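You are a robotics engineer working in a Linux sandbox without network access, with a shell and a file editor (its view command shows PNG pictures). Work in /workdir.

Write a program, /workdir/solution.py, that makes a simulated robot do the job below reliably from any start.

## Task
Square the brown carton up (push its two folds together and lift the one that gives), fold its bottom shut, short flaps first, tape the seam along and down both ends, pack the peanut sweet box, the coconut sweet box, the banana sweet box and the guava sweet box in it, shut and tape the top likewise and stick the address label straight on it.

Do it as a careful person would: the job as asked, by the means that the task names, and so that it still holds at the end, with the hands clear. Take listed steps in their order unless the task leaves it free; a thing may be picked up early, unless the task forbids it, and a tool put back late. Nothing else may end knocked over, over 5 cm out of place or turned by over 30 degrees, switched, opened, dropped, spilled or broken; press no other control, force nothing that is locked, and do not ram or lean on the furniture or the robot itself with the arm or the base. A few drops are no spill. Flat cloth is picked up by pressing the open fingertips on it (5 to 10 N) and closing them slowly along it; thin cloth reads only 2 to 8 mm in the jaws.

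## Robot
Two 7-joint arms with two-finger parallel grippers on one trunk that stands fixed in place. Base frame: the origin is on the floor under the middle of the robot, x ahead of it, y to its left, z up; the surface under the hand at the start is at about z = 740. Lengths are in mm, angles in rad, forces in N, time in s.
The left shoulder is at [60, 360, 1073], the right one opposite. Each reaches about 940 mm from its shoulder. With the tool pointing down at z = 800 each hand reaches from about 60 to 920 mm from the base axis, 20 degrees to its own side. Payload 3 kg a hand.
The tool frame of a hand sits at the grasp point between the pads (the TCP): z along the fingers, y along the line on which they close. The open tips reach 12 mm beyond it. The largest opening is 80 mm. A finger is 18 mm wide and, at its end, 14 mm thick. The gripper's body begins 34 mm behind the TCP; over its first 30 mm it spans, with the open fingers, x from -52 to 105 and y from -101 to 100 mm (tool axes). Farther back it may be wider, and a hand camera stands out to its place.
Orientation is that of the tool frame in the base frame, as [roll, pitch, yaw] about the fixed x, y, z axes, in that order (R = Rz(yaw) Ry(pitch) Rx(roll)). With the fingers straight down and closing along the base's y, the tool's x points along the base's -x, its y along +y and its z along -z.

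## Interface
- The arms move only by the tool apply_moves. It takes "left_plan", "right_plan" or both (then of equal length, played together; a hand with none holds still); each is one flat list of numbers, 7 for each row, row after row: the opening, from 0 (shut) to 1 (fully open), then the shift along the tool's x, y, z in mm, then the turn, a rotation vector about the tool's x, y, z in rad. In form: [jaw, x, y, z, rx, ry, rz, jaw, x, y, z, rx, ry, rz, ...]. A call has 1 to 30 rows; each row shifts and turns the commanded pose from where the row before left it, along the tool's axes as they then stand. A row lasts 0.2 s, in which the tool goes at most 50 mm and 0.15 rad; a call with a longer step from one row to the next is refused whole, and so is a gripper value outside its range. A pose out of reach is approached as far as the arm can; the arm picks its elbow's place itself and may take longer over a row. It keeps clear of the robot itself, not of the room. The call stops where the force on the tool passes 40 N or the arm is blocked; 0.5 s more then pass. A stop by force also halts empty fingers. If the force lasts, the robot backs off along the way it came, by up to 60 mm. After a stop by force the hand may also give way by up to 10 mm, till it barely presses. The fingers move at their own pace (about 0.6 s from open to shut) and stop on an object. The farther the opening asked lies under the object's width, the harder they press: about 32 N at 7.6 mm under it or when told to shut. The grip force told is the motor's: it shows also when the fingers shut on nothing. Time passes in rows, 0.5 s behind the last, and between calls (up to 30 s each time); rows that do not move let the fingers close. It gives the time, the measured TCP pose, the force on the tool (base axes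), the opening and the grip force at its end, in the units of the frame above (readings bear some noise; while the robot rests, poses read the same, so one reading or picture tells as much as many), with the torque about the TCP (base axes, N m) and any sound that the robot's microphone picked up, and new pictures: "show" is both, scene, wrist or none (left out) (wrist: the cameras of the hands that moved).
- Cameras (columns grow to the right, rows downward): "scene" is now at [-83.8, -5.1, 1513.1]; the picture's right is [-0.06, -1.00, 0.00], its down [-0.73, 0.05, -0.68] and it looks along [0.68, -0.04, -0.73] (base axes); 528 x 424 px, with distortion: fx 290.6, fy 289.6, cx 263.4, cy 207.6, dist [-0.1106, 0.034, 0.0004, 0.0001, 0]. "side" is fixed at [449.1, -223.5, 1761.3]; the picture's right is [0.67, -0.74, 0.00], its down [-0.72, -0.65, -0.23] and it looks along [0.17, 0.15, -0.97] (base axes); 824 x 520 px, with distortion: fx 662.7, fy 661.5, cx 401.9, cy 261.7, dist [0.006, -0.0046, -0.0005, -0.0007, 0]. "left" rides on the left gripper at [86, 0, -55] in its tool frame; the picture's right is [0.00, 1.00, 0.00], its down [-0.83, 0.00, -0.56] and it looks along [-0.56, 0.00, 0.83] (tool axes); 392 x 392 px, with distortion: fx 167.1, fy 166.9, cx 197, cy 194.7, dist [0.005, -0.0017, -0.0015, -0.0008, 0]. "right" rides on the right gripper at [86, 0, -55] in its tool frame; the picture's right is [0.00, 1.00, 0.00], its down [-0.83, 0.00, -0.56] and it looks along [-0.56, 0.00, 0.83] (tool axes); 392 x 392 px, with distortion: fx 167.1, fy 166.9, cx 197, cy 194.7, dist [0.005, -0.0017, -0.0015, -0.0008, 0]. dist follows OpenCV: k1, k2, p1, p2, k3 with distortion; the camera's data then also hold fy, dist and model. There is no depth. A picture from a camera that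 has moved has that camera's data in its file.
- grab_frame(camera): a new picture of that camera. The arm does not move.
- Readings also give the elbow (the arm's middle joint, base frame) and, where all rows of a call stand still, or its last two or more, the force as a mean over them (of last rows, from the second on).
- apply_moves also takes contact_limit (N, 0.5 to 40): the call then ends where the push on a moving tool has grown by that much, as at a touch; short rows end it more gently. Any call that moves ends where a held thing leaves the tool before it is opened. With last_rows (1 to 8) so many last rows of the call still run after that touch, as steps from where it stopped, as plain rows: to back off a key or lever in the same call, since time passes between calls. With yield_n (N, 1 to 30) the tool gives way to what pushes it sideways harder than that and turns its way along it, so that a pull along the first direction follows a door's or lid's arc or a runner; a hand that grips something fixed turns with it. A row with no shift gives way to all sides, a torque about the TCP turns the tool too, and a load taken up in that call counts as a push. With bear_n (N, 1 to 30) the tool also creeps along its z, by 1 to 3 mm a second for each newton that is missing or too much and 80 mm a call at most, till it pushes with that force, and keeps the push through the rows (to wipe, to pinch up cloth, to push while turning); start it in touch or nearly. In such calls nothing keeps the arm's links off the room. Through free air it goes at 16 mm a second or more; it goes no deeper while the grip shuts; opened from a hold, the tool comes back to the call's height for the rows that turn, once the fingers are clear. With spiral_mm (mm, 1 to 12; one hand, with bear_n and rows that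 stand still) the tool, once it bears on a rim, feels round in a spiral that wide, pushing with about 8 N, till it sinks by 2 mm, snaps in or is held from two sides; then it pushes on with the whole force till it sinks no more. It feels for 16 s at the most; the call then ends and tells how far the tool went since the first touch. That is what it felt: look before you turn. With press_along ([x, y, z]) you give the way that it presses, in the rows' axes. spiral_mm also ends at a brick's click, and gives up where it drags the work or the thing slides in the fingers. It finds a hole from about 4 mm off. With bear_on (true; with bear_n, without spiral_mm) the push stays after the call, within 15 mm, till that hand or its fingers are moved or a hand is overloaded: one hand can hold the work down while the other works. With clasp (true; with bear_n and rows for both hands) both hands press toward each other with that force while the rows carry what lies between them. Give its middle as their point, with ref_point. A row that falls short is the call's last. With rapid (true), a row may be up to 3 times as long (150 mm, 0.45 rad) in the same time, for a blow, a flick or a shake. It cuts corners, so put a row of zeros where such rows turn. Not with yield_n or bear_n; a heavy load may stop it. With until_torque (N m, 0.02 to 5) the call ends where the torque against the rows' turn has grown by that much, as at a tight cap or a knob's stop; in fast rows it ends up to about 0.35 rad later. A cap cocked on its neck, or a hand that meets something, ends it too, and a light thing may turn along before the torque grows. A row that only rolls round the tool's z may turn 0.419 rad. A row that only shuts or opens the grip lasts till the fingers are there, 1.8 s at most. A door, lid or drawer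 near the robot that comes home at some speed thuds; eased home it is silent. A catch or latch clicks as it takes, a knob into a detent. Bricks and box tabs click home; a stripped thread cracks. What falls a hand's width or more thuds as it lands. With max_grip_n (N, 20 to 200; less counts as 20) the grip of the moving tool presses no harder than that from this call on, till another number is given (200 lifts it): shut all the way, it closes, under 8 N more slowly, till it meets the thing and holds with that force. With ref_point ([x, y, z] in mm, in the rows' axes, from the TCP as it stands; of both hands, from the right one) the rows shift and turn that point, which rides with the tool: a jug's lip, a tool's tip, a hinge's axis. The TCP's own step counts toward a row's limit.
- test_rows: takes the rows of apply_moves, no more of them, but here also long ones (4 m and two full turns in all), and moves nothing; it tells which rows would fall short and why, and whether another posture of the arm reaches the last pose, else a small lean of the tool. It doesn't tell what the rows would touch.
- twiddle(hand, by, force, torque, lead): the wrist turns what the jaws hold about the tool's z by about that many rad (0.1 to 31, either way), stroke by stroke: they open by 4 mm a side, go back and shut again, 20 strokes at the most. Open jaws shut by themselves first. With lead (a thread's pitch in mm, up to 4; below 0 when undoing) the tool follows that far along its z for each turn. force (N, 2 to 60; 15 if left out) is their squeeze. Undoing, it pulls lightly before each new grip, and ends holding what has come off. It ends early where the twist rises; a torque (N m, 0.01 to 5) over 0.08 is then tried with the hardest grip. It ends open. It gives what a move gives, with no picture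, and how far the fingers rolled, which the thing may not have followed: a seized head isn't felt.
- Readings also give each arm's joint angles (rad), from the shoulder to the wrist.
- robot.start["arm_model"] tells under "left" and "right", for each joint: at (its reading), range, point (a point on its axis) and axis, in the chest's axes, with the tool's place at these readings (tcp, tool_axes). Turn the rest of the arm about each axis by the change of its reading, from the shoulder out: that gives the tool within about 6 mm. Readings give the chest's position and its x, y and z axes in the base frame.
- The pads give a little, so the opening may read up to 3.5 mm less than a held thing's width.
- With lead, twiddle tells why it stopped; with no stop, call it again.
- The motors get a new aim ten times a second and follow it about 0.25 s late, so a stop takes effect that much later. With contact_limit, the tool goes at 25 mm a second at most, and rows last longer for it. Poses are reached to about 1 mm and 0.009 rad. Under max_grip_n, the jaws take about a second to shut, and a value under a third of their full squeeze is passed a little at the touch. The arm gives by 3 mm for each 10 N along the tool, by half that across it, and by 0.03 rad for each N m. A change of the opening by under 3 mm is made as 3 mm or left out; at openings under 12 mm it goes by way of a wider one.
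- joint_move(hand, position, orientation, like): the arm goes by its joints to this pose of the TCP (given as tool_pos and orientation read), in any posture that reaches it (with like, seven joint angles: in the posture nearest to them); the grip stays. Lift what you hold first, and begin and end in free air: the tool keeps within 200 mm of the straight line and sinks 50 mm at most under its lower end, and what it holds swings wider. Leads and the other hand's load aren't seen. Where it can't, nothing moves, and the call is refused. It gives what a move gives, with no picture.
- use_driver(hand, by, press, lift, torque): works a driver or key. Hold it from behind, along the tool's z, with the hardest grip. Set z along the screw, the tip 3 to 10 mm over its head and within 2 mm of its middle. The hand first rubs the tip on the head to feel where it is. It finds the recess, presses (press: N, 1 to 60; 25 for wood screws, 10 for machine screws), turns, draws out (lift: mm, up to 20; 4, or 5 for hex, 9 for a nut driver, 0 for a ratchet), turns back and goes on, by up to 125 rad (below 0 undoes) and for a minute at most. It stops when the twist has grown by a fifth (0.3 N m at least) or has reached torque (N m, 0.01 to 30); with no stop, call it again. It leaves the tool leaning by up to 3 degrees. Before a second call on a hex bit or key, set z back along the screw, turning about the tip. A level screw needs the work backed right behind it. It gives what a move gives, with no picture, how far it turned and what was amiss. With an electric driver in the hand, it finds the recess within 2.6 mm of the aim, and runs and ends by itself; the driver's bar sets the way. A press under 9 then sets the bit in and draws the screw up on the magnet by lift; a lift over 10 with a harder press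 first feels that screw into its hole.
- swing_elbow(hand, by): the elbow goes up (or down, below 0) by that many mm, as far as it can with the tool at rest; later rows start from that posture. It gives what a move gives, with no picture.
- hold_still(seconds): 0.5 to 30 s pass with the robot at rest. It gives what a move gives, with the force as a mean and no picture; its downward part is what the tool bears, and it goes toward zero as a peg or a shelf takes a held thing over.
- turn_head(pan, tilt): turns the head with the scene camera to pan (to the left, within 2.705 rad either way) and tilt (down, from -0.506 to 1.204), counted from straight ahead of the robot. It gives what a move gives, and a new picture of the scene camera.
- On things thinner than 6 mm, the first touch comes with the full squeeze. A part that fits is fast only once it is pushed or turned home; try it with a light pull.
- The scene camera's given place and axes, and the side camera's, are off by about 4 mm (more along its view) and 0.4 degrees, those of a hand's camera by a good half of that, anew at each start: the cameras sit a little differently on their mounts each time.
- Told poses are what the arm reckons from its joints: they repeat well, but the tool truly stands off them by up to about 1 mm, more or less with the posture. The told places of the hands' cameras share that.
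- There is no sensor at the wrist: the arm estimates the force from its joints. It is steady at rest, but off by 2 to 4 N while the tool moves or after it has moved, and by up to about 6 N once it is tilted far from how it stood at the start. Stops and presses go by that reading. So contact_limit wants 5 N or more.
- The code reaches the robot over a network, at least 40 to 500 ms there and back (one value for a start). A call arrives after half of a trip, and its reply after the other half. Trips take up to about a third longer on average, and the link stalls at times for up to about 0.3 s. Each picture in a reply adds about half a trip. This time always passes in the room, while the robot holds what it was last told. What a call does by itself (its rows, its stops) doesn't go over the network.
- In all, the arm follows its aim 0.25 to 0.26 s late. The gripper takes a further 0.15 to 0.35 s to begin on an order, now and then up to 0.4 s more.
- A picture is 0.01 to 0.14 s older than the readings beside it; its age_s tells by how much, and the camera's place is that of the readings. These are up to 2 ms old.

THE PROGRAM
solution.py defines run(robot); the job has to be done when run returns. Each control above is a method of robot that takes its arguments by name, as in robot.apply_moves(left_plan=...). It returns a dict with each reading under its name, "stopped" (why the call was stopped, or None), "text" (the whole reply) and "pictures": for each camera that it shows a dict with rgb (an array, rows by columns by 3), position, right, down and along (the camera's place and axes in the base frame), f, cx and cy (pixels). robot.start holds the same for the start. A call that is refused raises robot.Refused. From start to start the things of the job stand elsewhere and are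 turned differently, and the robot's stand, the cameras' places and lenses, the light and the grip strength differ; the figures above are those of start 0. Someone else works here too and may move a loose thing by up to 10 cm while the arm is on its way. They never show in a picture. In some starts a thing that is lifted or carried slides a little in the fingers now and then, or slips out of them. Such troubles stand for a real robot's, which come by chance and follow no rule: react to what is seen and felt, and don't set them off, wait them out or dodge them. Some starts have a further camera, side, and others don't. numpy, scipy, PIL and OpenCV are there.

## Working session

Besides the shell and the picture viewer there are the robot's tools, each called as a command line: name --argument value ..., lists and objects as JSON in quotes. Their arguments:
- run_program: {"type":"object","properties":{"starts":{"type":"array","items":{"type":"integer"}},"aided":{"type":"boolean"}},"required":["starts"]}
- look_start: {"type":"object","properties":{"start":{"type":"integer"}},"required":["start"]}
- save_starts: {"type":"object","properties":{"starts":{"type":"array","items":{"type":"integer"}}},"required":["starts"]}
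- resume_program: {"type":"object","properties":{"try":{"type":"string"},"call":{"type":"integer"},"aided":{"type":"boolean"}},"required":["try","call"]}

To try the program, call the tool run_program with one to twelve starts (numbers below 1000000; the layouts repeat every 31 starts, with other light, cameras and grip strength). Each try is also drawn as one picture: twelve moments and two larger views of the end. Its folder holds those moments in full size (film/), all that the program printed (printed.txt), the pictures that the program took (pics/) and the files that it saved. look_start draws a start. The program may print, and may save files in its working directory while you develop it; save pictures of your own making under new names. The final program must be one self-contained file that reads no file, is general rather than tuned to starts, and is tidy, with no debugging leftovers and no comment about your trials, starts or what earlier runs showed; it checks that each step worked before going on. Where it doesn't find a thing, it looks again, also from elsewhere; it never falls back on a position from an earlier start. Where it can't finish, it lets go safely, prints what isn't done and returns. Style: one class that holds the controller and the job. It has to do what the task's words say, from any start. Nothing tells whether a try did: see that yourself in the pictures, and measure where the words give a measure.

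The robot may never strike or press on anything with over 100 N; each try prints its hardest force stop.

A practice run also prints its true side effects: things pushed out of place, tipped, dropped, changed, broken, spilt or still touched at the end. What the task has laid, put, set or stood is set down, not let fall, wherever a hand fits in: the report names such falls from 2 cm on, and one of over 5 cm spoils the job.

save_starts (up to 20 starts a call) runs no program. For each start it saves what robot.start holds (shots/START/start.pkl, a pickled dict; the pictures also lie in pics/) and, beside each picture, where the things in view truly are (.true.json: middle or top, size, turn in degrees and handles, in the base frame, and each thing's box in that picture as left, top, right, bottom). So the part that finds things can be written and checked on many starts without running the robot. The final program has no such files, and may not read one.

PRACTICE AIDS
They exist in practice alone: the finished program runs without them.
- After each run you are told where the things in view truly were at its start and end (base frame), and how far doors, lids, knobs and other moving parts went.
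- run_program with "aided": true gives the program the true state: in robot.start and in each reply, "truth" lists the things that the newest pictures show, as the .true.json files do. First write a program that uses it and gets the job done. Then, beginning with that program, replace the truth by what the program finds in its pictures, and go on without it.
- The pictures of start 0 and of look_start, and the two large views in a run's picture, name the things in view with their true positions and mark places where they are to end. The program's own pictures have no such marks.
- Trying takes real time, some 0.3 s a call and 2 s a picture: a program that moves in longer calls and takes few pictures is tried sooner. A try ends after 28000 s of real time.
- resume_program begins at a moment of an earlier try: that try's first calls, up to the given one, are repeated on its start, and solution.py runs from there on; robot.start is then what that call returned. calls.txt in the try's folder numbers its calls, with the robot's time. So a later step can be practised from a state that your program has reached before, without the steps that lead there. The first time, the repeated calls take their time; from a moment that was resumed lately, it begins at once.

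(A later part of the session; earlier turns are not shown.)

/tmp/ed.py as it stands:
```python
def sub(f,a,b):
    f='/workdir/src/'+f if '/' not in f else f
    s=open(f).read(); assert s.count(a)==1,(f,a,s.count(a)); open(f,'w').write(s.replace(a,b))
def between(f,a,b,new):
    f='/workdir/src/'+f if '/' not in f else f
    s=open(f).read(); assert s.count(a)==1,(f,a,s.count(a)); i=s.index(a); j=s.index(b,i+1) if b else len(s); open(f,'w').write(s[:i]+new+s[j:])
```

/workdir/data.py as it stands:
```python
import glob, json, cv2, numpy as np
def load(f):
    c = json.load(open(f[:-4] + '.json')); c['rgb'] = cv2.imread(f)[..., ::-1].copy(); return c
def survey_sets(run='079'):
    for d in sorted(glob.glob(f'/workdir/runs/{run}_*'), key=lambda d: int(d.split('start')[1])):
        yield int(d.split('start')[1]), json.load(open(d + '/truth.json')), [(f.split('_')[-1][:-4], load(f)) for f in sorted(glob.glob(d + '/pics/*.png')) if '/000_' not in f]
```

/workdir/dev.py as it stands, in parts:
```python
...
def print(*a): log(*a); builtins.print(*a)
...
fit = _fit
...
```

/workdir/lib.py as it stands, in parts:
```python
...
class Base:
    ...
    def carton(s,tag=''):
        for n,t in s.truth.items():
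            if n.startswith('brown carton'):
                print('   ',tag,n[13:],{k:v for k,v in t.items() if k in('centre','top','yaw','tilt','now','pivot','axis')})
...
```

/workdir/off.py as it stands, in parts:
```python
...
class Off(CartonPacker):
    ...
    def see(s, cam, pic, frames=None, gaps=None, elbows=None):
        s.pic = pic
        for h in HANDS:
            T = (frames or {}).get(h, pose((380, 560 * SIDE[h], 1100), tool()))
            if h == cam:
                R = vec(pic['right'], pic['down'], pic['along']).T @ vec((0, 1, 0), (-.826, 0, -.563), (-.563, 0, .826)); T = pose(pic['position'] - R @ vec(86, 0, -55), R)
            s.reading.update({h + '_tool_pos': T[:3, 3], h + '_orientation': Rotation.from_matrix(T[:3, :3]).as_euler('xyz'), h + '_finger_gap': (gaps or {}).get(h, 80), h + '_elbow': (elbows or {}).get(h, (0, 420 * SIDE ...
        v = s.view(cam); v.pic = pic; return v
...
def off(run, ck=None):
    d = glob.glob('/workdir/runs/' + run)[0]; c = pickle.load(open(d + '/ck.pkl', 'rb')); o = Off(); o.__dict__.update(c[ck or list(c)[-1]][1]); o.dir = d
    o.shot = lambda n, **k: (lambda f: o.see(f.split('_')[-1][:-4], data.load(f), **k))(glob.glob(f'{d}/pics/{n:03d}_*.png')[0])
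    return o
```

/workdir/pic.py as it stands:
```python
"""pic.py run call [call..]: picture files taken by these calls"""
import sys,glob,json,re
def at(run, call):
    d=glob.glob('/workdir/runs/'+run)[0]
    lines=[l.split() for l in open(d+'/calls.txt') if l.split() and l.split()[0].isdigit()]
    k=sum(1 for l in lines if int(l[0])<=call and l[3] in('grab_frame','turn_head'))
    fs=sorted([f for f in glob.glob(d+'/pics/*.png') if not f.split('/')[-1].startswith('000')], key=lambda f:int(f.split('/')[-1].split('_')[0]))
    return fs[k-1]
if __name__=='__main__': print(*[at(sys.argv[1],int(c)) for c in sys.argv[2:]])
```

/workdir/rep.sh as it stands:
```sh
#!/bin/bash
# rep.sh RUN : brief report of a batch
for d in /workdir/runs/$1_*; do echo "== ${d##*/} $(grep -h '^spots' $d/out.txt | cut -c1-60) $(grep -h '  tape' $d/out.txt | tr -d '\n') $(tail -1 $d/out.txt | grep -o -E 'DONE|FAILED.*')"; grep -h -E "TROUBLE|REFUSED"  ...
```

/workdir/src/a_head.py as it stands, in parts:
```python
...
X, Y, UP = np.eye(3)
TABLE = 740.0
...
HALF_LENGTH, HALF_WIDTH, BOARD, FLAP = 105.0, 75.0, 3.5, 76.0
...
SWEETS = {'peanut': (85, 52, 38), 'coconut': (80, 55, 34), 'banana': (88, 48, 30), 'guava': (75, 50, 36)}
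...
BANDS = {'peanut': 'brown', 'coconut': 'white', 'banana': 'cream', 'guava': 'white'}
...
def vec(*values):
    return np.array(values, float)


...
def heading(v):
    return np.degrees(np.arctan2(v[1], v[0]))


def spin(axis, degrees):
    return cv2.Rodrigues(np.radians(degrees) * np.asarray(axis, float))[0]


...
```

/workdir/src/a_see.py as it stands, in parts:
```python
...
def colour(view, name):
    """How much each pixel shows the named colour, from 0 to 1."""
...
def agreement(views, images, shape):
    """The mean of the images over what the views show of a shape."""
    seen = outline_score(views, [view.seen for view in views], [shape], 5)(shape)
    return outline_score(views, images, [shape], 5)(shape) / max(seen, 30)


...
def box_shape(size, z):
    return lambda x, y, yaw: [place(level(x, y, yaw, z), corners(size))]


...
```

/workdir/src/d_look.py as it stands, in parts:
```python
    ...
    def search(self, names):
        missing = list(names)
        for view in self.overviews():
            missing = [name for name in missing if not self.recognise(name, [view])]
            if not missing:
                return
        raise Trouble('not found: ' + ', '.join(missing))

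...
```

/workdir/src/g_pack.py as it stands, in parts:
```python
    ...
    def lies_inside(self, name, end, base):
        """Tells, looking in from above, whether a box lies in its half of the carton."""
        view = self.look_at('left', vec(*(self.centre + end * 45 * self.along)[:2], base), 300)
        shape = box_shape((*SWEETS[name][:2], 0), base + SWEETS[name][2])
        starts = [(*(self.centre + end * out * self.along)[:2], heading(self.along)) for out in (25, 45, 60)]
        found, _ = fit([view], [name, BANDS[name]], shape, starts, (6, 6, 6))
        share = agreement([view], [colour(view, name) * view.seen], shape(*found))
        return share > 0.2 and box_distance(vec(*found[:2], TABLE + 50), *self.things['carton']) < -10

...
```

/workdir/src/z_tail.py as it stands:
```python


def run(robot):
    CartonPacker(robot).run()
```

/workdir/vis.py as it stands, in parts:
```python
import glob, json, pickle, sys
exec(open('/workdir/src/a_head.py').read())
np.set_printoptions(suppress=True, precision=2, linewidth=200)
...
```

```bash
cd /workdir; ./rep.sh 114 6; sed -n '/STEP peanut/,$p' runs/114_start314/out.txt | cut -c1-170 | head -50; python3 pic.py 114_start314 441; cat off.py
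```

```text
== 114_start311 spots [ 627. -240.] [ 577. -180.] edge 492.0 ['peanut', 'ban   tape True rrrrrrrrrrrrrrs  tape True rrrrrrrrrrrrrrrs DONE
TROUBLE 565 put_sweet:1566<pack:1593 row 7 (left hand): the held thing left the tool
== 114_start312 spots [ 606. -240.] [ 611. -150.] edge 496.0 []   tape True rrrrrrrrrrrrrs  tape True rrrrrrrrrrrrrrrs DONE
== 114_start313 spots [ 606. -300.] [ 581. -180.] edge 496.0 []   tape False rsrrrrrrrrrrrs  tape True rrrrrrrrrrrrrrrs  tape True rrrrrrrrrrrrrrs DONE
TROUBLE 73 take_sweet:1517<set_aside:1543 row 6 (left hand): the held thing left the tool
TROUBLE 111 take_sweet:1517<set_aside:1543 row 6 (left hand): the held thing left the tool
TROUBLE 421 tape:1426<persist:1712 the tape does not come off the gun
== 114_start314 spots [ 587. -160.] [ 567. -195.] edge 452.0 []   tape True rrrrrrrrrrrrrrs FAILED peanut
TROUBLE 441 pack:1595<persist:1712 the peanut sweet box is not seen in the carton
TROUBLE 479 drag:912<pull_clear:944 the left hand would meet the carton
TROUBLE 508 drag:912<pull_clear:944 the left hand would meet the carton
TROUBLE 537 drag:912<pull_clear:944 the left hand would meet the carton
TROUBLE 566 drag:912<pull_clear:944 the left hand would meet the carton
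== 114_start315 spots [ 562. -360.] [ 537. -240.] edge 452.0 []   tape True rrrrrrrrrrrrrrrs  tape True rrrrrrrrrrrrrrs DONE
TROUBLE 483 confirm:792<take_sweet:1512 the guava has been moved
== 114_start316 spots [ 633. -220.] [ 633. -120.] edge 548.0 []   tape True rrrrrrrrrrrrrrs  tape True rrrrrrrrrrrrrrrs DONE
TROUBLE 66 confirm:792<take_sweet:1510 the coconut has been moved
TROUBLE 357 take_gun:1329<take_gun:1836 the tape gun has slid in the fingers
== 114_start317 spots [ 593. -240.] [ 565. -195.] edge 408.0 []   tape True rrrrrrrrrrrrrrs  tape True rrrrrrrrrrrrrrrs DONE
TROUBLE 657 put_gun_down:1359<tape:1419 row 18 (right hand): the held thing left the tool
== 114_start318 spots [ 618. -300.] [ 623. -135.] edge 508.0 ['peanut', 'ban   tape True rrrrrrrrrrrrrrrs  tape True rrrrrrrrrrrrrrs DONE
TROUBLE 547 confirm:792<take_sweet:1512 the guava has been moved
== 114_start319 spots [ 625. -200.] [ 625. -135.] edge 540.0 []   tape True rrrrrrrrrrrrrrs  tape True rrrrrrrrrrrrrrrs DONE
== 114_start320 spots [ 564. -120.] [ 565. -195.] edge 404.0 ['peanut']   tape True rrrrrrrrrrrrrrrs  tape True rrrrrrrrrrrrrrrs DONE
TROUBLE 379 confirm:792<take_sweet:1510 the peanut has been moved
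== 114_start325 spots [ 624. -300.] [ 549. -210.] edge 464.0 ['banana']   tape True rrrrrrrrrrrrrs  tape True rrrrrrrrrrrrrrs DONE
== 114_start326 spots [ 579. -340.] [ 559. -210.] edge 444.0 ['peanut']   tape True rrrrrrrrrrrrrrrs  tape True rrrrrrrrrrrrs  tape True rrrrrrrrrrrrrs DONE
TROUBLE 448 put_sweet:1566<pack:1593 row 17 (left hand): the held thing left the tool
TROUBLE 758 tape:1423<persist:1712 the tape gun has slid in the fingers
STEP peanut call 407 t 639
  #410 see coconut True 0.83 [555.9 291.4] 110.5 
  #410 see banana True 0.91 [713.6 123.2] 135.9 
  #410 see guava True 0.93 [832.  276.3] 79.9 
  #410 see peanut True 0.85 [535.5 141.8] 34.1 
  #413 confirm:790<take_sweet:1510 peanut [1.5 3.3 0.2] 0.90
  #416 confirm:790<take_sweet:1512 peanut [1.9 3.1 0. ] 0.89
  #426 fit_carton:821<fit_carton:1819 card [ 568.1 -192.9   -0.8  -55.8  -44.6   11.6    3.7] 0.96
  #441 lies_inside:1579<lies_inside:1843 peanut [ 607.3 -148.7   -0.3] 0.94
TROUBLE 441 pack:1595<persist:1712 the peanut sweet box is not seen in the carton
    left [ 606.  -187.2 1020.1] [0.688, 0.705, 0.148, 1.208, -0.11, 1.093, 0.054]
    right [ 498.3 -392.9 1142.2] [0.086, -0.435, -0.332, 2.389, 0.494, 1.138, -1.648]
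  #463 fit_carton:821<fit_carton:1819 card [ 569.1 -196.9   -0.8  -42.8  -40.6    8.8    4.9] 0.91
  #466 lies_inside:1579<lies_inside:1843 peanut [ 609.7 -148.7   -0.7] 0.92
  #469 see coconut True 0.85 [555.5 291.8] 110.3 
  #469 see banana True 0.90 [713.8 123.8] 136.0 
  #469 see guava True 0.92 [832.7 276.6] 79.5 
  #469 see peanut False -1.00 [535.5 141.8] 34.1 
  #473 see peanut True 0.92 [ 651.8 -179.7] 96.9 
  #476 see peanut True 0.96 [ 617.9 -158.7] 5.7 
  #479 see peanut True 0.98 [ 619.8 -166.5] 2.2 
TROUBLE 479 drag:912<pull_clear:944 the left hand would meet the carton
    left [ 599.8 -143.  1035. ] [0.969, 0.569, -0.288, 1.412, 0.183, 1.045, -0.094]
    right [ 379.5 -559.5 1101. ] [-0.468, -0.557, -0.079, 2.534, -0.049, 1.162, -0.515]
  #502 fit_carton:821<fit_carton:1819 card [ 569.  -196.    -1.1  -45.3  -41.9    6.4    4.4] 0.90
  #505 see peanut True 0.98 [ 617.1 -163.4] 3.2 
  #508 see peanut True 0.97 [ 617.7 -165.9] 4.5 
TROUBLE 508 drag:912<pull_clear:944 the left hand would meet the carton
    left [ 600.7 -147.6 1035.7] [0.744, 0.562, 0.014, 1.395, -0.009, 1.042, 0.007]
    right [ 498.1 -390.9 1141.3] [0.066, -0.436, -0.312, 2.396, 0.511, 1.131, -1.656]
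  #531 fit_carton:821<fit_carton:1819 card [ 568.6 -198.1   -0.9  -43.1  -40.9    8.4    3.9] 0.90
  #534 see peanut True 0.97 [ 617.4 -164.4] 5.1 
  #537 see peanut True 0.98 [ 619.6 -163.8] 2.8 
TROUBLE 537 drag:912<pull_clear:944 the left hand would meet the carton
    left [ 601.4 -148.4 1035.9] [0.742, 0.567, 0.017, 1.384, -0.014, 1.049, 0.01]
    right [ 498.  -390.8 1141.4] [0.075, -0.438, -0.319, 2.395, 0.503, 1.133, -1.648]
  #560 fit_carton:821<fit_carton:1819 card [ 568.6 -196.4   -0.7  -44.6  -41.7    6.     3.6] 0.89
  #563 see peanut True 0.98 [ 617.9 -165.4] 3.1 
  #566 see peanut True 0.97 [ 617.7 -164. ] 3.6 
TROUBLE 566 drag:912<pull_clear:944 the left hand would meet the carton
    left [ 601.5 -149.2 1035.6] [0.752, 0.572, 0.005, 1.377, -0.007, 1.056, 0.009]
    right [ 497.5 -392.4 1141.7] [0.075, -0.442, -0.321, 2.396, 0.499, 1.129, -1.651]
[peanut #441 pack:1595 the peanut sweet box is not seen in the carton] [peanut #479 drag:912 the left hand would meet the carton] [peanut #508 drag:912 the left hand woul
/workdir/runs/114_start314/pics/488_left.png
"""offline access to the perception: exec(open('off.py').read())"""
import glob, json, re, sys, time
exec(''.join(open(f).read() for f in sorted(glob.glob('/workdir/src/*.py'))))
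np.set_printoptions(suppress=True, precision=1, linewidth=200)
import data, kin
class Off(CartonPacker):
    def __init__(s):
        s.reading = {}; s.hand_points = np.vstack([lattice(*p) for p in HAND_PARTS]); s.greys = {}; s.edge = 500.; s.things = {}; s.mounts = {h: [] for h in HANDS}; s.places = {}; s.loose = list(SWEETS)
    def picture(s, cam): return s.pic
    def see(s, cam, pic, frames=None, gaps=None, elbows=None):
        s.pic = pic
        for h in HANDS:
            T = (frames or {}).get(h, pose((380, 560 * SIDE[h], 1100), tool()))
            if h == cam:
                R = vec(pic['right'], pic['down'], pic['along']).T @ vec((0, 1, 0), (-.826, 0, -.563), (-.563, 0, .826)); T = pose(pic['position'] - R @ vec(86, 0, -55), R)
            s.reading.update({h + '_tool_pos': T[:3, 3], h + '_orientation': Rotation.from_matrix(T[:3, :3]).as_euler('xyz'), h + '_finger_gap': (gaps or {}).get(h, 80), h + '_elbow': (elbows or {}).get(h, (0, 420 * SIDE[h], 1400))})
        v = s.view(cam); v.pic = pic; return v
def show(v, shapes=(), k=2, ev=None):
    p = v.pic; lens = vec((p['f'], 0, p['cx']), (0, p['fy'], p['cy']), (0, 0, 1))
    im = cv2.undistort(p['rgb'], lens, vec(*p['dist']))[..., ::-1] if ev is None else np.uint8(np.dstack([(evidence(v, ev) + 1) * 110] * 3))
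    im = cv2.resize(np.uint8(im * (0.6 + 0.4 * v.seen[..., None])), None, fx=k, fy=k, interpolation=cv2.INTER_CUBIC)
    for sh in shapes:
        for part in sh: cv2.polylines(im, [cv2.convexHull(np.int32((project(v, part)[0] + .5) * k * 16 - 8))], True, (0, 255, 0), 1, cv2.LINE_AA, 4)
    return im

import pickle
def off(run, ck=None):
    d = glob.glob('/workdir/runs/' + run)[0]; c = pickle.load(open(d + '/ck.pkl', 'rb')); o = Off(); o.__dict__.update(c[ck or list(c)[-1]][1]); o.dir = d
    o.shot = lambda n, **k: (lambda f: o.see(f.split('_')[-1][:-4], data.load(f), **k))(glob.glob(f'{d}/pics/{n:03d}_*.png')[0])
    return o
```

```bash
cd /workdir; cat pic.py; ls runs/114_start314/pics | sed -n '60,110p' | tr '\n' ' '; grep -h lies_inside runs/11[14]_*/out.txt | awk '{print $3,$4,$5,$6,$7,$8,$9}' | head -0; python3 - <<'EOF'
import glob,re
import numpy as np
for f in sorted(glob.glob('/workdir/runs/11[14]_*/out.txt')):
    c=None; out=[]
    for l in open(f):
        m=re.search(r'fit_carton.* card \[ *(\S+) +(\S+)',l)
        if m: c=np.array([float(m[1]),float(m[2])])
        m=re.search(r'lies_inside\S* (\w+) \[ *(\S+) +(\S+) +(\S+?) *\] (\S+)',l)
        if m: out.append(f"{m[1][:2]}({float(m[2])-c[0]:.0f},{float(m[3])-c[1]:.0f}) {m[5]}")
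    print(f.split('/')[-2][-3:],' '.join(out))
EOF
```

```text
"""pic.py run call [call..]: picture files taken by these calls"""
import sys,glob,json,re
def at(run, call):
    d=glob.glob('/workdir/runs/'+run)[0]
    lines=[l.split() for l in open(d+'/calls.txt') if l.split() and l.split()[0].isdigit()]
    k=sum(1 for l in lines if int(l[0])<=call and l[3] in('grab_frame','turn_head'))
    fs=sorted([f for f in glob.glob(d+'/pics/*.png') if not f.split('/')[-1].startswith('000')], key=lambda f:int(f.split('/')[-1].split('_')[0]))
    return fs[k-1]
if __name__=='__main__': print(*[at(sys.argv[1],int(c)) for c in sys.argv[2:]])
190_left.png 191_right.json 191_right.png 221_left.json 221_left.png 222_right.json 222_right.png 233_left.json 233_left.png 234_right.json 234_right.png 256_left.json 256_left.png 257_right.json 257_right.png 291_left.json 291_left.png 292_right.json 292_right.png 295_right.json 295_right.png 311_right.json 311_right.png 314_right.json 314_right.png 334_right.json 334_right.png 368_right.json 368_right.png 373_right.json 373_right.png 394_left.json 394_left.png 395_right.json 395_right.png 399_right.json 399_right.png 435_left.json 435_left.png 436_right.json 436_right.png 451_left.json 451_left.png 452_right.json 452_right.png 455_left.json 455_left.png 458_left.json 458_left.png 462_left.json 462_left.png 200 pe(46,8) 0.99 co(-53,-7) 0.67 ba(46,8) 0.99 gu(-53,-0) 0.95
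201 
202 pe(52,4) 0.99 co(-55,-1) 0.80 ba(52,8) 0.99 gu(-52,2) 0.97
203 pe(53,3) 0.99 co(-50,-6) 0.78 ba(48,5) 0.99 gu(-50,-2) 0.96
204 pe(57,-1) 0.92 co(-50,-7) 0.91 ba(52,5) 0.99 gu(-47,0) 0.98
205 pe(55,8) 0.93 co(-56,-4) 0.75 ba(47,6) 0.99 gu(-52,4) -0.39 gu(-52,3) -0.40 gu(-54,-1) 0.97
206 pe(51,4) 0.98 co(-51,-4) 0.73 ba(50,9) 0.99 gu(-52,0) 0.95
207 pe(55,5) 0.99 co(-53,-2) 0.62 ba(49,6) 0.99 gu(-50,5) -0.59 gu(-52,2) 0.96
208 pe(54,6) 0.99 co(-53,-2) 0.64 ba(49,7) 0.99 gu(-52,1) 0.95
209 pe(49,0) 0.99 co(-51,-4) 0.86 ba(50,4) 0.99 gu(-51,2) 0.97
216 pe(53,6) 0.99 co(-53,-4) 0.87 ba(51,8) 0.99 gu(-52,1) 0.98
217 pe(52,0) 0.99 co(-54,-7) 0.67 ba(49,6) 0.99 gu(-50,-1) 0.97
311 pe(47,4) 0.99 co(-51,-6) 0.70 ba(48,7) 1.00 gu(-48,2) -0.52 gu(-52,0) 0.97
312 pe(53,3) 0.94 co(-52,-2) 0.94 ba(51,3) 0.99 gu(-47,-1) 0.97
313 pe(54,4) 1.00 co(-52,-4) 0.69 ba(50,7) 0.99 gu(-51,1) 0.97
314 pe(39,44) 0.94 pe(41,48) 0.92
315 pe(52,5) 0.99 co(-54,-6) 0.73 ba(50,7) 0.99 gu(-53,3) 0.96
316 pe(52,1) 0.94 co(-49,-9) 0.67 ba(52,5) 0.99 gu(-50,-0) 0.96
317 pe(34,30) 0.96 co(-54,-4) 0.86 ba(52,9) 0.99 gu(-52,0) 0.97
318 pe(48,10) 0.99 co(-52,-2) 0.68 ba(50,8) 0.99 gu(-50,-1) 0.96
319 pe(51,48) 0.92 co(-53,-1) 0.83 ba(48,9) 0.99 gu(-51,2) 0.98
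320 pe(53,46) 0.95 co(-52,-7) 0.73 ba(52,10) 0.99 gu(-51,1) 0.97
325 pe(56,10) 0.93 co(-52,-1) 0.88 ba(53,11) 0.99 gu(-49,1) 0.97
326 pe(53,7) 0.99 co(51,-148) -0.92 co(-49,-5) 0.87 ba(53,10) 1.00 gu(-52,2) 0.98
```

View /workdir/runs/114_start314/pics/488_left.png

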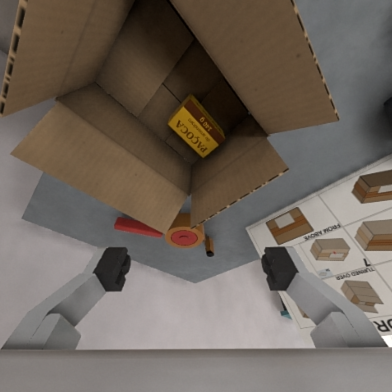

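```bash
cd /workdir; cat > /tmp/t1.py <<'EOF'
exec(open('off.py').read())
import pic
for f in sorted(glob.glob('/workdir/runs/11[14]_*/out.txt')):
    run=f.split('/')[-2]; c=None; out=[]
    for l in open(f):
        m=re.search(r'fit_carton.* card \[ *(\S+) +(\S+) +(\S+)',l)
        if m: c=vec(float(m[1]),float(m[2]),792); al=spin(UP,float(m[3].strip(']')))@X
        m=re.search(r'#(\d+) lies_inside\S* (\w+) ',l)
        if m:
            name=m[2]; o=off(run,name); v=o.see('left',data.load(pic.at(run,int(m[1]))))
            index=list(SWEETS).index(name)
            end, base = (-1) ** index, TABLE + 2 * BOARD + (list(SWEETS.values())[index - 2][2] if index > 1 else 0)
            shape = box_shape((*SWEETS[name][:2], 0), base + SWEETS[name][2])
            starts = [(*(c + out_ * al + s_*np.cross(UP,al))[:2], heading(al)) for out_ in range(-60,61,20) for s_ in (-30,0,30)]
            found, mt = fit([v], [name], shape, starts, (6, 6, 6))
            share = agreement([v], [colour(v, name) * v.seen], shape(*found))
            out.append(f"{name[:2]}({found[0]-c[0]:.0f},{found[1]-c[1]:.0f}) {share:.2f}")
    print(run[-3:],' '.join(out))
EOF
python3 /tmp/t1.py
```

```text
200 pe(48,8) 0.93 co(-53,-22) 0.58 ba(49,-14) 0.68 gu(-53,-14) 0.73
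201 
202 pe(54,5) 0.92 co(-55,-15) 0.60 ba(54,8) 0.74 gu(-52,4) 0.76
203 pe(55,5) 0.92 co(-50,-5) 0.64 ba(51,-12) 0.68 gu(-50,-16) 0.73
204 pe(57,-14) 0.73 co(-50,-22) 0.62 ba(53,-13) 0.72 gu(-47,3) 0.75
205 pe(55,8) 0.83 co(-56,-19) 0.57 ba(51,3) 0.71 gu(118,-135) 0.00 gu(117,-135) 0.00 gu(-55,-14) 0.74
206 pe(54,-0) 0.86 co(-52,-3) 0.62 ba(52,8) 0.75 gu(-52,2) 0.76
207 pe(55,4) 0.86 co(-53,-17) 0.57 ba(50,3) 0.72 gu(117,-135) 0.00 gu(-53,3) 0.76
208 pe(56,7) 0.93 co(-53,-16) 0.58 ba(50,-15) 0.68 gu(-53,-12) 0.74
209 pe(51,1) 0.91 co(-51,-3) 0.66 ba(52,3) 0.74 gu(-51,4) 0.76
216 pe(55,5) 0.83 co(-52,-2) 0.63 ba(54,6) 0.74 gu(-53,3) 0.76
217 pe(54,-0) 0.93 co(-54,-22) 0.59 ba(52,-11) 0.67 gu(-51,1) 0.76
311 pe(50,3) 0.92 co(-51,-21) 0.57 ba(51,-12) 0.67 gu(144,-138) 0.00 gu(-52,1) 0.75
312 pe(54,4) 0.78 co(-52,-0) 0.62 ba(51,-15) 0.72 gu(-47,1) 0.76
313 pe(55,6) 0.93 co(-52,-2) 0.61 ba(51,-13) 0.67 gu(-51,2) 0.76
314 pe(49,-1) 0.84 pe(49,4) 0.83
315 pe(53,4) 0.87 co(-55,-5) 0.62 ba(50,2) 0.72 gu(-53,6) 0.84
316 pe(53,-7) 0.81 co(-50,-24) 0.55 ba(54,-14) 0.74 gu(-50,1) 0.74
317 pe(54,6) 0.81 co(-54,-3) 0.65 ba(55,-11) 0.69 gu(-52,2) 0.76
318 pe(51,2) 0.87 co(-52,-1) 0.60 ba(52,7) 0.70 gu(-50,-14) 0.73
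319 pe(56,11) 0.91 co(-52,-16) 0.62 ba(51,6) 0.74 gu(-51,4) 0.76
320 pe(55,7) 0.94 co(-52,-22) 0.61 ba(55,-12) 0.69 gu(-51,3) 0.77
325 pe(57,11) 0.81 co(-52,-14) 0.59 ba(54,-7) 0.71 gu(-49,2) 0.75
326 pe(54,5) 0.85 co(136,-178) 0.00 co(-49,-4) 0.64 ba(54,8) 0.75 gu(-52,3) 0.76
```

```bash
cd /workdir; cat > /tmp/e1.py <<'EOF'
exec(open('/tmp/ed.py').read())
sub('g_pack.py', '''        """Tells, looking in from above, whether a box lies in its half of the carton."""''', '''        """Tells, looking in from above at the half where it belongs, whether a box lies in the carton."""''')
sub('g_pack.py', '''        starts = [(*(self.centre + end * out * self.along)[:2], heading(self.along)) for out in (25, 45, 60)]
        found, _ = fit([view], [name, BANDS[name]], shape, starts, (6, 6, 6))
''', '''        starts = [(*self.centre[:2] + (x, y), heading(self.along)) for x in range(-60, 61, 20) for y in (-30, 0, 30)]
        found, _ = fit([view], [name], shape, starts, (6, 6, 6))
''')
import glob
for f in sorted(glob.glob('src/*.py')):
    s = open(f).read().strip('\n') + '\n'
    name = f[4:]
    lead = {'a_head.py': '', 'a_see.py': '\n\n', 'c_motion.py': '\n\n', 'z_tail.py': '\n\n'}.get(name, '\n')
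    open(f, 'w').write(lead + s)
EOF
python3 /tmp/e1.py; ./mk final; wc solution.py; python3 -m pyflakes solution.py 2>&1 | head; python3 -m pycodestyle --max-line-length=150 solution.py 2>&1 | head; awk 'length>150' solution.py | wc -l; python3 - <<'EOF'
import ast,re,collections
s=open('/workdir/solution.py').read(); t=ast.parse(s)
defs=[n.name for n in ast.walk(t) if isinstance(n,(ast.FunctionDef,ast.ClassDef))]
names=[x.id for n in t.body if isinstance(n,ast.Assign) for x in ast.walk(n.targets[0]) if isinstance(x,ast.Name)]
names+=[a.asname or a.name for n in t.body if isinstance(n,(ast.Import,ast.ImportFrom)) for a in n.names]
attrs=set(re.findall(r'self\.(\w+)',s))
for d in set(defs+names)|attrs:
    c=len(re.findall(r'\b'+d+r'\b',s))
    if c<2: print('unused',d)
print(re.findall(r'\n{4,}.*',s), [m for m in re.findall(r'[^\n]\n\n?(?:def|class) \w+',s)])
print([(a,len(re.findall(r'self\.'+a+r'\b',s))) for a in attrs if len(re.findall(r'self\.'+a+r'\b',s))<2 and a not in defs])
EOF
grep -n "open(\|pickle\|os\." solution.py
```

```text
 1734 11292 92031 solution.py
python3.13: No module named pyflakes
python3.13: No module named pycodestyle
0
unused __init__
[] []
[]
```

```bash
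cd /workdir; cp solution.py v/final_115.py
```

```text
(no output)
```

run_program --starts '[321,322,323,334,335,336,337,338,339,340,341,345]'

```text
start 321: the program ran to its end; ended at 1178 s after 803 calls; force stops 0; side effects: coconut sweet box was let fall 2 cm into its place; picture: runs/115_start321/film.png
truly, at the start (base frame, mm): brown carton middle [666.0, -113.0, 742.0], turned -76.0 degrees; peanut sweet box middle [595.0, 267.0, 759.0], turned -167.0 degrees; brown carton inside top [623.0, -123.0, 818.0], turned -76.0 degrees; coconut sweet box middle [634.0, 351.0, 757.0], turned 177.0 degrees; banana sweet box middle [606.0, 167.0, 755.0], turned 145.0 degrees; guava sweet box middle [540.0, 44.0, 758.0], turned -111.0 degrees; address label middle [775.0, 230.0, 815.0], turned -77.0 degrees; brown carton back bottom flap middle [616.0, -279.0, 751.0], turned to 0.0 degrees (shut 90.0, open 0.0); brown carton front bottom flap middle [580.0, -134.0, 742.0], turned to 0.0 degrees (shut 90.0, open 0.0); brown carton left bottom flap middle [577.0, -104.0, 748.0], turned to 0.0 degrees (shut 90.0, open 0.0); brown carton back wall middle [702.0, -258.0, 751.0], turned to 178.0 degrees (shut 90.0, open 0.0); brown carton left wall middle [659.0, -84.0, 748.0], turned to 2.0 degrees (shut 90.0, open 0.0); brown carton back top flap middle [788.0, -238.0, 751.0], turned to 0.0 degrees (shut 90.0, open 0.0); brown carton front top flap middle [753.0, -92.0, 742.0], turned to 0.0 degrees (shut 90.0, open 0.0); brown carton left top flap middle [742.0, -64.0, 748.0], turned to 0.0 degrees (shut 90.0, open 0.0); label feeder middle [807.0, 238.0, 777.0], turned -77.0 degrees
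truly, at the end (base frame, mm): brown carton middle [563.0, -112.0, 792.0], turned 0.0 degrees; peanut sweet box middle [624.0, -190.0, 766.0], turned 0.0 degrees; brown carton inside top [563.0, -188.0, 748.0], turned 0.0 degrees; coconut sweet box middle [512.0, -190.0, 764.0], turned 1.0 degrees; banana sweet box middle [616.0, -187.0, 800.0], turned -179.0 degrees; guava sweet box middle [514.0, -188.0, 799.0], turned -180.0 degrees; address label middle [553.0, -148.0, 845.0], turned -89.0 degrees; brown carton back top flap middle [564.0, -227.0, 843.0], turned to 90.2 degrees (shut 90.0, open 0.0); brown carton back wall middle [564.0, -265.0, 792.0], turned to 90.2 degrees (shut 90.0, open 0.0); red tape gun middle [675.0, -500.0, 769.0], turned -7.0 degrees; brown carton left top flap middle [495.0, -188.0, 839.0], turned to 89.9 degrees (shut 90.0, open 0.0); brown carton left wall middle [457.0, -189.0, 792.0], turned to 89.8 degrees (shut 90.0, open 0.0); brown carton right top flap middle [632.0, -188.0, 839.0], turned to 89.9 degrees (shut 90.0, open 0.0)
truly, parts that move: brown carton back bottom flap turns from 90 (shut) to 0 (open) degrees: 0 at the start, -76.3 to 90.3 on the way, 90 at the end; brown carton front bottom flap turns from 90 (shut) to 0 (open) degrees: 0 at the start, -75.5 to 90.3 on the way, 90 at the end; brown carton left bottom flap turns from 90 (shut) to 0 (open) degrees: 0 at the start, 0 to 103.5 on the way, 89.7 at the end; brown carton back wall turns from 90 (shut) to 0 (open) degrees: 178 at the start, 45 to 178 on the way, 90.2 at the end; brown carton left wall turns from 90 (shut) to 0 (open) degrees: 2 at the start, 2 to 135 on the way, 89.8 at the end; brown carton back top flap turns from 90 (shut) to 0 (open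) degrees: 0 at the start, -77.2 to 90.3 on the way, 90.2 at the end; brown carton front top flap turns from 90 (shut) to 0 (open) degrees: 0 at the start, -76.3 to 90.3 on the way, 90.3 at the end; brown carton left top flap turns from 90 (shut) to 0 (open) degrees: 0 at the start, 0 to 103.4 on the way, 89.9 at the end
The carton is packed, taped and labelled.

start 322: the program ran to its end; ended at 1214 s after 881 calls; force stops 0; side effects: peanut sweet box was let fall 2 cm into its place; coconut sweet box was let fall 3 cm into its place; picture: runs/115_start322/film.png
truly, at the start (base frame, mm): brown carton middle [635.0, -167.0, 742.0], turned -85.0 degrees; peanut sweet box middle [545.0, 148.0, 759.0], turned -172.0 degrees; brown carton inside top [591.0, -170.0, 818.0], turned -85.0 degrees; coconut sweet box middle [524.0, 258.0, 757.0], turned -81.0 degrees; banana sweet box middle [571.0, 35.0, 755.0], turned 36.0 degrees; guava sweet box middle [604.0, 304.0, 758.0], turned 97.0 degrees; address label middle [800.0, 91.0, 815.0], turned -107.0 degrees; brown carton left bottom flap middle [548.0, -143.0, 748.0], turned to 0.0 degrees (shut 90.0, open 0.0); brown carton front bottom flap middle [547.0, -174.0, 742.0], turned to 0.0 degrees (shut 90.0, open 0.0); brown carton left wall middle [633.0, -137.0, 748.0], turned to 2.0 degrees (shut 90.0, open 0.0); brown carton back bottom flap middle [559.0, -323.0, 751.0], turned to 0.0 degrees (shut 90.0, open 0.0); brown carton back wall middle [647.0, -316.0, 751.0], turned to 178.0 degrees (shut 90.0, open 0.0); brown carton left top flap middle [718.0, -130.0, 748.0], turned to 0.0 degrees (shut 90.0, open 0.0); brown carton front top flap middle [724.0, -160.0, 742.0],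 turned to 0.0 degrees (shut 90.0, open 0.0); brown carton back top flap middle [736.0, -309.0, 751.0], turned to 0.0 degrees (shut 90.0, open 0.0); label feeder middle [832.0, 81.0, 777.0], turned -107.0 degrees
truly, at the end (base frame, mm): brown carton middle [565.0, -110.0, 792.0], turned 0.0 degrees; peanut sweet box middle [626.0, -189.0, 766.0], turned 179.0 degrees; brown carton inside top [564.0, -187.0, 748.0], turned 0.0 degrees; coconut sweet box middle [514.0, -191.0, 764.0], turned -179.0 degrees; banana sweet box middle [619.0, -187.0, 800.0], turned 180.0 degrees; guava sweet box middle [516.0, -186.0, 799.0], turned 0.0 degrees; address label middle [556.0, -146.0, 845.0], turned -90.0 degrees; brown carton back top flap middle [564.0, -225.0, 843.0], turned to 90.0 degrees (shut 90.0, open 0.0); brown carton back wall middle [564.0, -264.0, 792.0], turned to 90.1 degrees (shut 90.0, open 0.0); brown carton left top flap middle [496.0, -186.0, 839.0], turned to 89.7 degrees (shut 90.0, open 0.0); red tape gun middle [701.0, -561.0, 769.0], turned -10.0 degrees; brown carton left wall middle [457.0, -186.0, 792.0], turned to 89.9 degrees (shut 90.0, open 0.0); brown carton right top flap middle [633.0, -187.0, 839.0], turned to 89.7 degrees (shut 90.0, open 0.0)
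truly, parts that move: brown carton left bottom flap turns from 90 (shut) to 0 (open) degrees: 0 at the start, 0 to 103.2 on the way, 89.7 at the end; brown carton front bottom flap turns from 90 (shut) to 0 (open) degrees: 0 at the start, -75.8 to 90.3 on the way, 90 at the end; brown carton left wall turns from 90 (shut) to 0 (open) degrees: 2 at the start, 2 to 135 on the way, 89.9 at the end; brown carton back bottom flap turns from 90 (shut) to 0 (open) degrees: 0 at the start, -76 to 90.3 on the way, 90 at the end; brown carton back wall turns from 90 (shut) to 0 (open) degrees: 178 at the start, 45 to 178 on the way, 90.1 at the end; brown carton left top flap turns from 90 (shut) to 0 (open) degrees: 0 at the start, 0 to 102.7 on the way, 89.7 at the end; brown carton front top flap turns from 90 (shut) to 0 (open) degrees: 0 at the start, -76 to 90.1 on the way, 90 at the end; brown carton back top flap turns from 90 (shut) to 0 (open) degrees: 0 at the start, -76.6 to 90.1 on the way, 90 at the end
The carton is packed, taped and labelled.

start 323: the program ran to its end; ended at 1374 s after 947 calls; force stops 0; side effects: none; picture: runs/115_start323/film.png
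truly, at the start (base frame, mm): brown carton middle [668.0, -212.0, 742.0], turned -80.0 degrees; peanut sweet box middle [534.0, -74.0, 759.0], turned -76.0 degrees; brown carton inside top [624.0, -220.0, 818.0], turned -80.0 degrees; coconut sweet box middle [662.0, 155.0, 757.0], turned -173.0 degrees; banana sweet box middle [542.0, 63.0, 755.0], turned 11.0 degrees; guava sweet box middle [646.0, -16.0, 758.0], turned 105.0 degrees; address label middle [748.0, 11.0, 815.0], turned -72.0 degrees; label feeder middle [780.0, 21.0, 777.0], turned -72.0 degrees; brown carton back bottom flap middle [607.0, -375.0, 751.0], turned to 0.0 degrees (shut 90.0, open 0.0); brown carton front bottom flap middle [580.0, -227.0, 742.0], turned to 0.0 degrees (shut 90.0, open 0.0); brown carton left bottom flap middle [579.0, -197.0, 748.0], turned to 0.0 degrees (shut 90.0, open 0.0); brown carton back wall middle [694.0, -359.0, 751.0], turned to 178.0 degrees (shut 90.0, open 0.0); brown carton left wall middle [663.0, -182.0, 748.0], turned to 2.0 degrees (shut 90.0, open 0.0); brown carton back top flap middle [782.0, -344.0, 751.0], turned to 0.0 degrees (shut 90.0, open 0.0); brown carton left top flap middle [746.0, -167.0, 748.0], turned to 0.0 degrees (shut 90.0, open 0.0); brown carton front top flap middle [755.0, -196.0, 742.0], turned to 0.0 degrees (shut 90.0, open 0.0)
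truly, at the end (base frame, mm): brown carton middle [561.0, -113.0, 792.0], turned 0.0 degrees; peanut sweet box middle [619.0, -195.0, 766.0], turned -2.0 degrees; coconut sweet box middle [515.0, -194.0, 764.0], turned 175.0 degrees; banana sweet box middle [616.0, -189.0, 800.0], turned 0.0 degrees; guava sweet box middle [512.0, -188.0, 799.0], turned 0.0 degrees; address label middle [555.0, -150.0, 845.0], turned -90.0 degrees; brown carton back top flap middle [561.0, -228.0, 843.0], turned to 90.2 degrees (shut 90.0, open 0.0); brown carton back wall middle [561.0, -266.0, 792.0], turned to 90.2 degrees (shut 90.0, open 0.0); brown carton left top flap middle [492.0, -189.0, 839.0], turned to 89.9 degrees (shut 90.0, open 0.0); brown carton left wall middle [454.0, -189.0, 792.0], turned to 89.8 degrees (shut 90.0, open 0.0); brown carton right top flap middle [630.0, -190.0, 839.0], turned to 89.9 degrees (shut 90.0, open 0.0); brown carton front top flap middle [561.0, -151.0, 843.0], turned to 90.2 degrees (shut 90.0, open 0.0)
truly, parts that move: brown carton back bottom flap turns from 90 (shut) to 0 (open) degrees: 0 at the start, -77.6 to 90.3 on the way, 90 at the end; brown carton front bottom flap turns from 90 (shut) to 0 (open) degrees: 0 at the start, -75.4 to 90.3 on the way, 90 at the end; brown carton left bottom flap turns from 90 (shut) to 0 (open) degrees: 0 at the start, 0 to 108.9 on the way, 89.7 at the end; brown carton back wall turns from 90 (shut) to 0 (open) degrees: 178 at the start, 45 to 178 on the way, 90.2 at the end; brown carton left wall turns from 90 (shut) to 0 (open) degrees: 2 at the start, 2 to 135 on the way, 89.8 at the end; brown carton back top flap turns from 90 (shut) to 0 (open) degrees: 0 at the start, -77.1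 to 90.3 on the way, 90.2 at the end; brown carton left top flap turns from 90 (shut) to 0 (open) degrees: 0 at the start, 0 to 102 on the way, 89.9 at the end; brown carton front top flap turns from 90 (shut) to 0 (open) degrees: 0 at the start, -75.9 to 90.3 on the way, 90.2 at the end
The carton is packed, taped and labelled.

start 334: the program ran to its end; ended at 591 s after 432 calls; force stops 4, the hardest at 46 N; side effects: none; picture: runs/115_start334/film.png
truly, at the start (base frame, mm): peanut sweet box middle [352.0, 32.0, 759.0], turned -167.0 degrees; brown carton inside top [426.0, -219.0, 818.0], turned 20.0 degrees; coconut sweet box middle [306.0, 219.0, 757.0], turned -173.0 degrees; banana sweet box middle [416.0, 143.0, 755.0], turned 15.0 degrees; guava sweet box middle [424.0, 241.0, 758.0], turned -140.0 degrees; address label middle [624.0, 111.0, 815.0], turned -83.0 degrees; label feeder middle [657.0, 115.0, 777.0], turned -83.0 degrees; brown carton back bottom flap middle [582.0, -209.0, 751.0], turned to 0.0 degrees (shut 90.0, open 0.0); brown carton back wall middle [551.0, -125.0, 751.0], turned to 178.0 degrees (shut 90.0, open 0.0); leaflet middle [851.0, -180.0, 873.0], turned -90.0 degrees; brown carton front bottom flap middle [441.0, -260.0, 742.0], turned to 0.0 degrees (shut 90.0, open 0.0); brown carton left bottom flap middle [411.0, -267.0, 748.0], turned to 0.0 degrees (shut 90.0, open 0.0); red tape gun middle [485.0, -483.0, 769.0], turned 24.0 degrees; brown carton right top flap middle [550.0, -35.0, 744.0], turned to -0.0 degrees (shut 90.0, open 0.0); brown carton back top flap middle [521.0, -42.0, 751.0], turned to 0.0 degrees (shut 90.0, open 0.0); brown carton left wall middle [382.0, -187.0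, 748.0], turned to 2.0 degrees (shut 90.0, open 0.0)
truly, at the end (base frame, mm): brown carton middle [476.0, -99.0, 866.0], turned -147.0 degrees; peanut sweet box middle [338.0, 325.0, 759.0], turned -179.0 degrees; brown carton inside top [517.0, -164.0, 911.0], turned -147.0 degrees; coconut sweet box middle [306.0, 219.0, 757.0], turned -173.0 degrees; banana sweet box middle [538.0, 275.0, 755.0], turned -45.0 degrees; guava sweet box middle [424.0, 241.0, 758.0], turned -140.0 degrees; address label middle [624.0, 111.0, 815.0], turned -83.0 degrees; brown carton back bottom flap middle [535.0, -267.0, 945.0], turned to -42.3 degrees (shut 90.0, open 0.0); red tape gun middle [485.0, -483.0, 769.0], turned 24.0 degrees; brown carton right bottom flap middle [431.0, -224.0, 944.0], turned to 37.1 degrees (shut 90.0, open 0.0); brown carton back wall middle [521.0, -246.0, 866.0], turned to 106.2 degrees (shut 90.0, open 0.0); brown carton right wall middle [409.0, -231.0, 866.0], turned to 73.8 degrees (shut 90.0, open 0.0); brown carton right top flap middle [409.0, -230.0, 782.0], turned to 0.1 degrees (shut 90.0, open 0.0); brown carton back top flap middle [521.0, -245.0, 778.0], turned to 0.9 degrees (shut 90.0, open 0.0); label feeder middle [657.0, 115.0, 777.0], turned -83.0 degrees; brown carton front bottom flap middle [462.0, -78.0, 945.0], turned to -42.1 degrees (shut 90.0, open 0.0)
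truly, parts that move: brown carton back bottom flap turns from 90 (shut) to 0 (open) degrees: 0 at the start, -76.3 to 0.6 on the way, -42.3 at the end; brown carton back wall turns from 90 (shut) to 0 (open) degrees: 178 at the start, 45 to 178 on the way, 106.2 at the end; brown carton front bottom flap turns from 90 (shut) to 0 (open) degrees: 0 at the start, -76 to 0.8 on the way, -42.1 at the end; brown carton left bottom flap turns from 90 (shut) to 0 (open) degrees: 0 at the start, 0 to 68.5 on the way, 38.4 at the end; brown carton right top flap turns from 90 (shut) to 0 (open) degrees: -0 at the start, -0 to 0.1 on the way, 0.1 at the end; brown carton back top flap turns from 90 (shut) to 0 (open) degrees: 0 at the start, 0 to 0.9 on the way, 0.9 at the end; brown carton left wall turns from 90 (shut) to 0 (open) degrees: 2 at the start, 2 to 135 on the way, 73.8 at the end; brown carton front top flap turns from 90 (shut) to 0 (open) degrees: 0 at the start, 0 to 2.3 on the way, 1.6 at the end
Not done: fold the short bottom flaps (stopped in row 21 (left hand): the force on the tool passed its limit at 46 N (the readings are from after the stop); the commanded pose is now the measured one), fold the long bottom flaps, tape the bottom, put the tape gun back, turn the carton over, spread the top flaps, pack the peanut sweet box, pack the coconut sweet box, pack the banana sweet box, pack the guava sweet box, fold the short top flaps, fold the long top flaps, tape the top, put the tape gun back, lay the label on, press the label on

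start 335: the program ran to its end; ended at 1288 s after 941 calls; force stops 1, the hardest at 42 N; side effects: none; picture: runs/115_start335/film.png
truly, at the start (base frame, mm): brown carton middle [546.0, -188.0, 742.0], turned -103.0 degrees; peanut sweet box middle [512.0, 31.0, 759.0], turned -92.0 degrees; brown carton inside top [502.0, -178.0, 818.0], turned -103.0 degrees; coconut sweet box middle [480.0, 176.0, 757.0], turned -54.0 degrees; banana sweet box middle [606.0, 58.0, 755.0], turned 172.0 degrees; guava sweet box middle [610.0, 163.0, 758.0], turned 178.0 degrees; address label middle [715.0, 177.0, 815.0], turned -90.0 degrees; brown carton front top flap middle [632.0, -209.0, 742.0], turned to 0.0 degrees (shut 90.0, open 0.0); brown carton left top flap middle [635.0, -179.0, 748.0], turned to 0.0 degrees (shut 90.0, open 0.0); brown carton back top flap middle [597.0, -355.0, 751.0], turned to 0.0 degrees (shut 90.0, open 0.0); brown carton left wall middle [553.0, -159.0, 748.0], turned to 2.0 degrees (shut 90.0, open 0.0); brown carton back wall middle [511.0, -334.0, 751.0], turned to 178.0 degrees (shut 90.0, open 0.0); brown carton left bottom flap middle [470.0, -140.0, 748.0], turned to 0.0 degrees (shut 90.0, open 0.0); brown carton front bottom flap middle [459.0, -168.0, 742.0], turned to 0.0 degrees (shut 90.0, open 0.0); brown carton back bottom flap middle [425.0, -314.0, 751.0], turned to 0.0 degrees (shut 90.0, open 0.0); label feeder middle [748.0, 176.0, 777.0], turned -90.0 degrees
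truly, at the end (base frame, mm): brown carton middle [566.0, -113.0, 792.0], turned -1.0 degrees; peanut sweet box middle [625.0, -192.0, 766.0], turned 179.0 degrees; brown carton inside top [565.0, -190.0, 748.0], turned -1.0 degrees; coconut sweet box middle [517.0, -195.0, 764.0], turned -179.0 degrees; banana sweet box middle [620.0, -190.0, 800.0], turned 179.0 degrees; guava sweet box middle [519.0, -190.0, 799.0], turned -1.0 degrees; address label middle [557.0, -149.0, 845.0], turned -90.0 degrees; brown carton back top flap middle [565.0, -229.0, 843.0], turned to 90.2 degrees (shut 90.0, open 0.0); brown carton back wall middle [564.0, -267.0, 792.0], turned to 90.2 degrees (shut 90.0, open 0.0); brown carton left top flap middle [497.0, -189.0, 839.0], turned to 89.9 degrees (shut 90.0, open 0.0); brown carton left wall middle [458.0, -189.0, 792.0], turned to 89.8 degrees (shut 90.0, open 0.0); red tape gun middle [718.0, -580.0, 769.0], turned -8.0 degrees; brown carton right top flap middle [634.0, -191.0, 839.0], turned to 89.9 degrees (shut 90.0, open 0.0); brown carton front top flap middle [566.0, -151.0, 843.0], turned to 90.3 degrees (shut 90.0, open 0.0)
truly, parts that move: brown carton front top flap turns from 90 (shut) to 0 (open) degrees: 0 at the start, -75.3 to 90.3 on the way, 90.3 at the end; brown carton left top flap turns from 90 (shut) to 0 (open) degrees: 0 at the start, 0 to 102.7 on the way, 89.9 at the end; brown carton back top flap turns from 90 (shut) to 0 (open) degrees: 0 at the start, -76.9 to 90.3 on the way, 90.2 at the end; brown carton left wall turns from 90 (shut) to 0 (open) degrees: 2 at the start, 2 to 135 on the way, 89.8 at the end; brown carton back wall turns from 90 (shut) to 0 (open) degrees: 178 at the start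, 45 to 178 on the way, 90.2 at the end; brown carton left bottom flap turns from 90 (shut) to 0 (open) degrees: 0 at the start, 0 to 108.5 on the way, 89.7 at the end; brown carton front bottom flap turns from 90 (shut) to 0 (open) degrees: 0 at the start, -74.9 to 90.3 on the way, 90 at the end; brown carton back bottom flap turns from 90 (shut) to 0 (open) degrees: 0 at the start, -77.9 to 90.3 on the way, 90 at the end
The carton is packed, taped and labelled.

start 336: the program ran to its end; ended at 1394 s after 967 calls; force stops 0; side effects: peanut sweet box was let fall 2 cm into its place; coconut sweet box was let fall 3 cm into its place; picture: runs/115_start336/film.png
truly, at the start (base frame, mm): brown carton middle [409.0, -249.0, 742.0], turned -101.0 degrees; peanut sweet box middle [334.0, 4.0, 759.0], turned 135.0 degrees; brown carton inside top [365.0, -241.0, 818.0], turned -101.0 degrees; coconut sweet box middle [362.0, 251.0, 757.0], turned 3.0 degrees; banana sweet box middle [500.0, -29.0, 755.0], turned -153.0 degrees; guava sweet box middle [402.0, 109.0, 758.0], turned 1.0 degrees; address label middle [634.0, -29.0, 815.0], turned -72.0 degrees; brown carton left wall middle [415.0, -219.0, 748.0], turned to 2.0 degrees (shut 90.0, open 0.0); brown carton front top flap middle [496.0, -265.0, 742.0], turned to 0.0 degrees (shut 90.0, open 0.0); brown carton left top flap middle [498.0, -235.0, 748.0], turned to 0.0 degrees (shut 90.0, open 0.0); brown carton back wall middle [381.0, -396.0, 751.0], turned to 178.0 degrees (shut 90.0, open 0.0); brown carton back top flap middle [469.0, -413.0, 751.0], turned to 0.0 degrees (shut 90.0, open 0.0); brown carton left bottom flap middle [331.0, -204.0, 748.0], turned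 to 0.0 degrees (shut 90.0, open 0.0); brown carton front bottom flap middle [322.0, -232.0, 742.0], turned to 0.0 degrees (shut 90.0, open 0.0); brown carton back bottom flap middle [294.0, -380.0, 751.0], turned to 0.0 degrees (shut 90.0, open 0.0); label feeder middle [665.0, -18.0, 777.0], turned -72.0 degrees
truly, at the end (base frame, mm): brown carton middle [505.0, -152.0, 792.0], turned 0.0 degrees; peanut sweet box middle [560.0, -226.0, 766.0], turned -179.0 degrees; brown carton inside top [506.0, -229.0, 748.0], turned 0.0 degrees; coconut sweet box middle [456.0, -233.0, 764.0], turned -178.0 degrees; banana sweet box middle [558.0, -224.0, 800.0], turned -179.0 degrees; guava sweet box middle [456.0, -226.0, 799.0], turned -179.0 degrees; address label middle [496.0, -185.0, 845.0], turned -89.0 degrees; red tape gun middle [546.0, -601.0, 769.0], turned -1.0 degrees; brown carton back top flap middle [507.0, -267.0, 843.0], turned to 90.2 degrees (shut 90.0, open 0.0); brown carton back wall middle [507.0, -306.0, 792.0], turned to 90.3 degrees (shut 90.0, open 0.0); brown carton left top flap middle [438.0, -229.0, 839.0], turned to 89.9 degrees (shut 90.0, open 0.0); brown carton right top flap middle [575.0, -228.0, 839.0], turned to 89.9 degrees (shut 90.0, open 0.0); brown carton left wall middle [400.0, -230.0, 792.0], turned to 89.7 degrees (shut 90.0, open 0.0); brown carton front top flap middle [506.0, -190.0, 843.0], turned to 90.3 degrees (shut 90.0, open 0.0); brown carton back bottom flap middle [507.0, -267.0, 742.0], turned to 90.0 degrees (shut 90.0, open 0.0); brown carton left bottom flap middle [438.0, -229.0, 745.0], turned to 89.7 degrees (shut 90.0, open 0.0)
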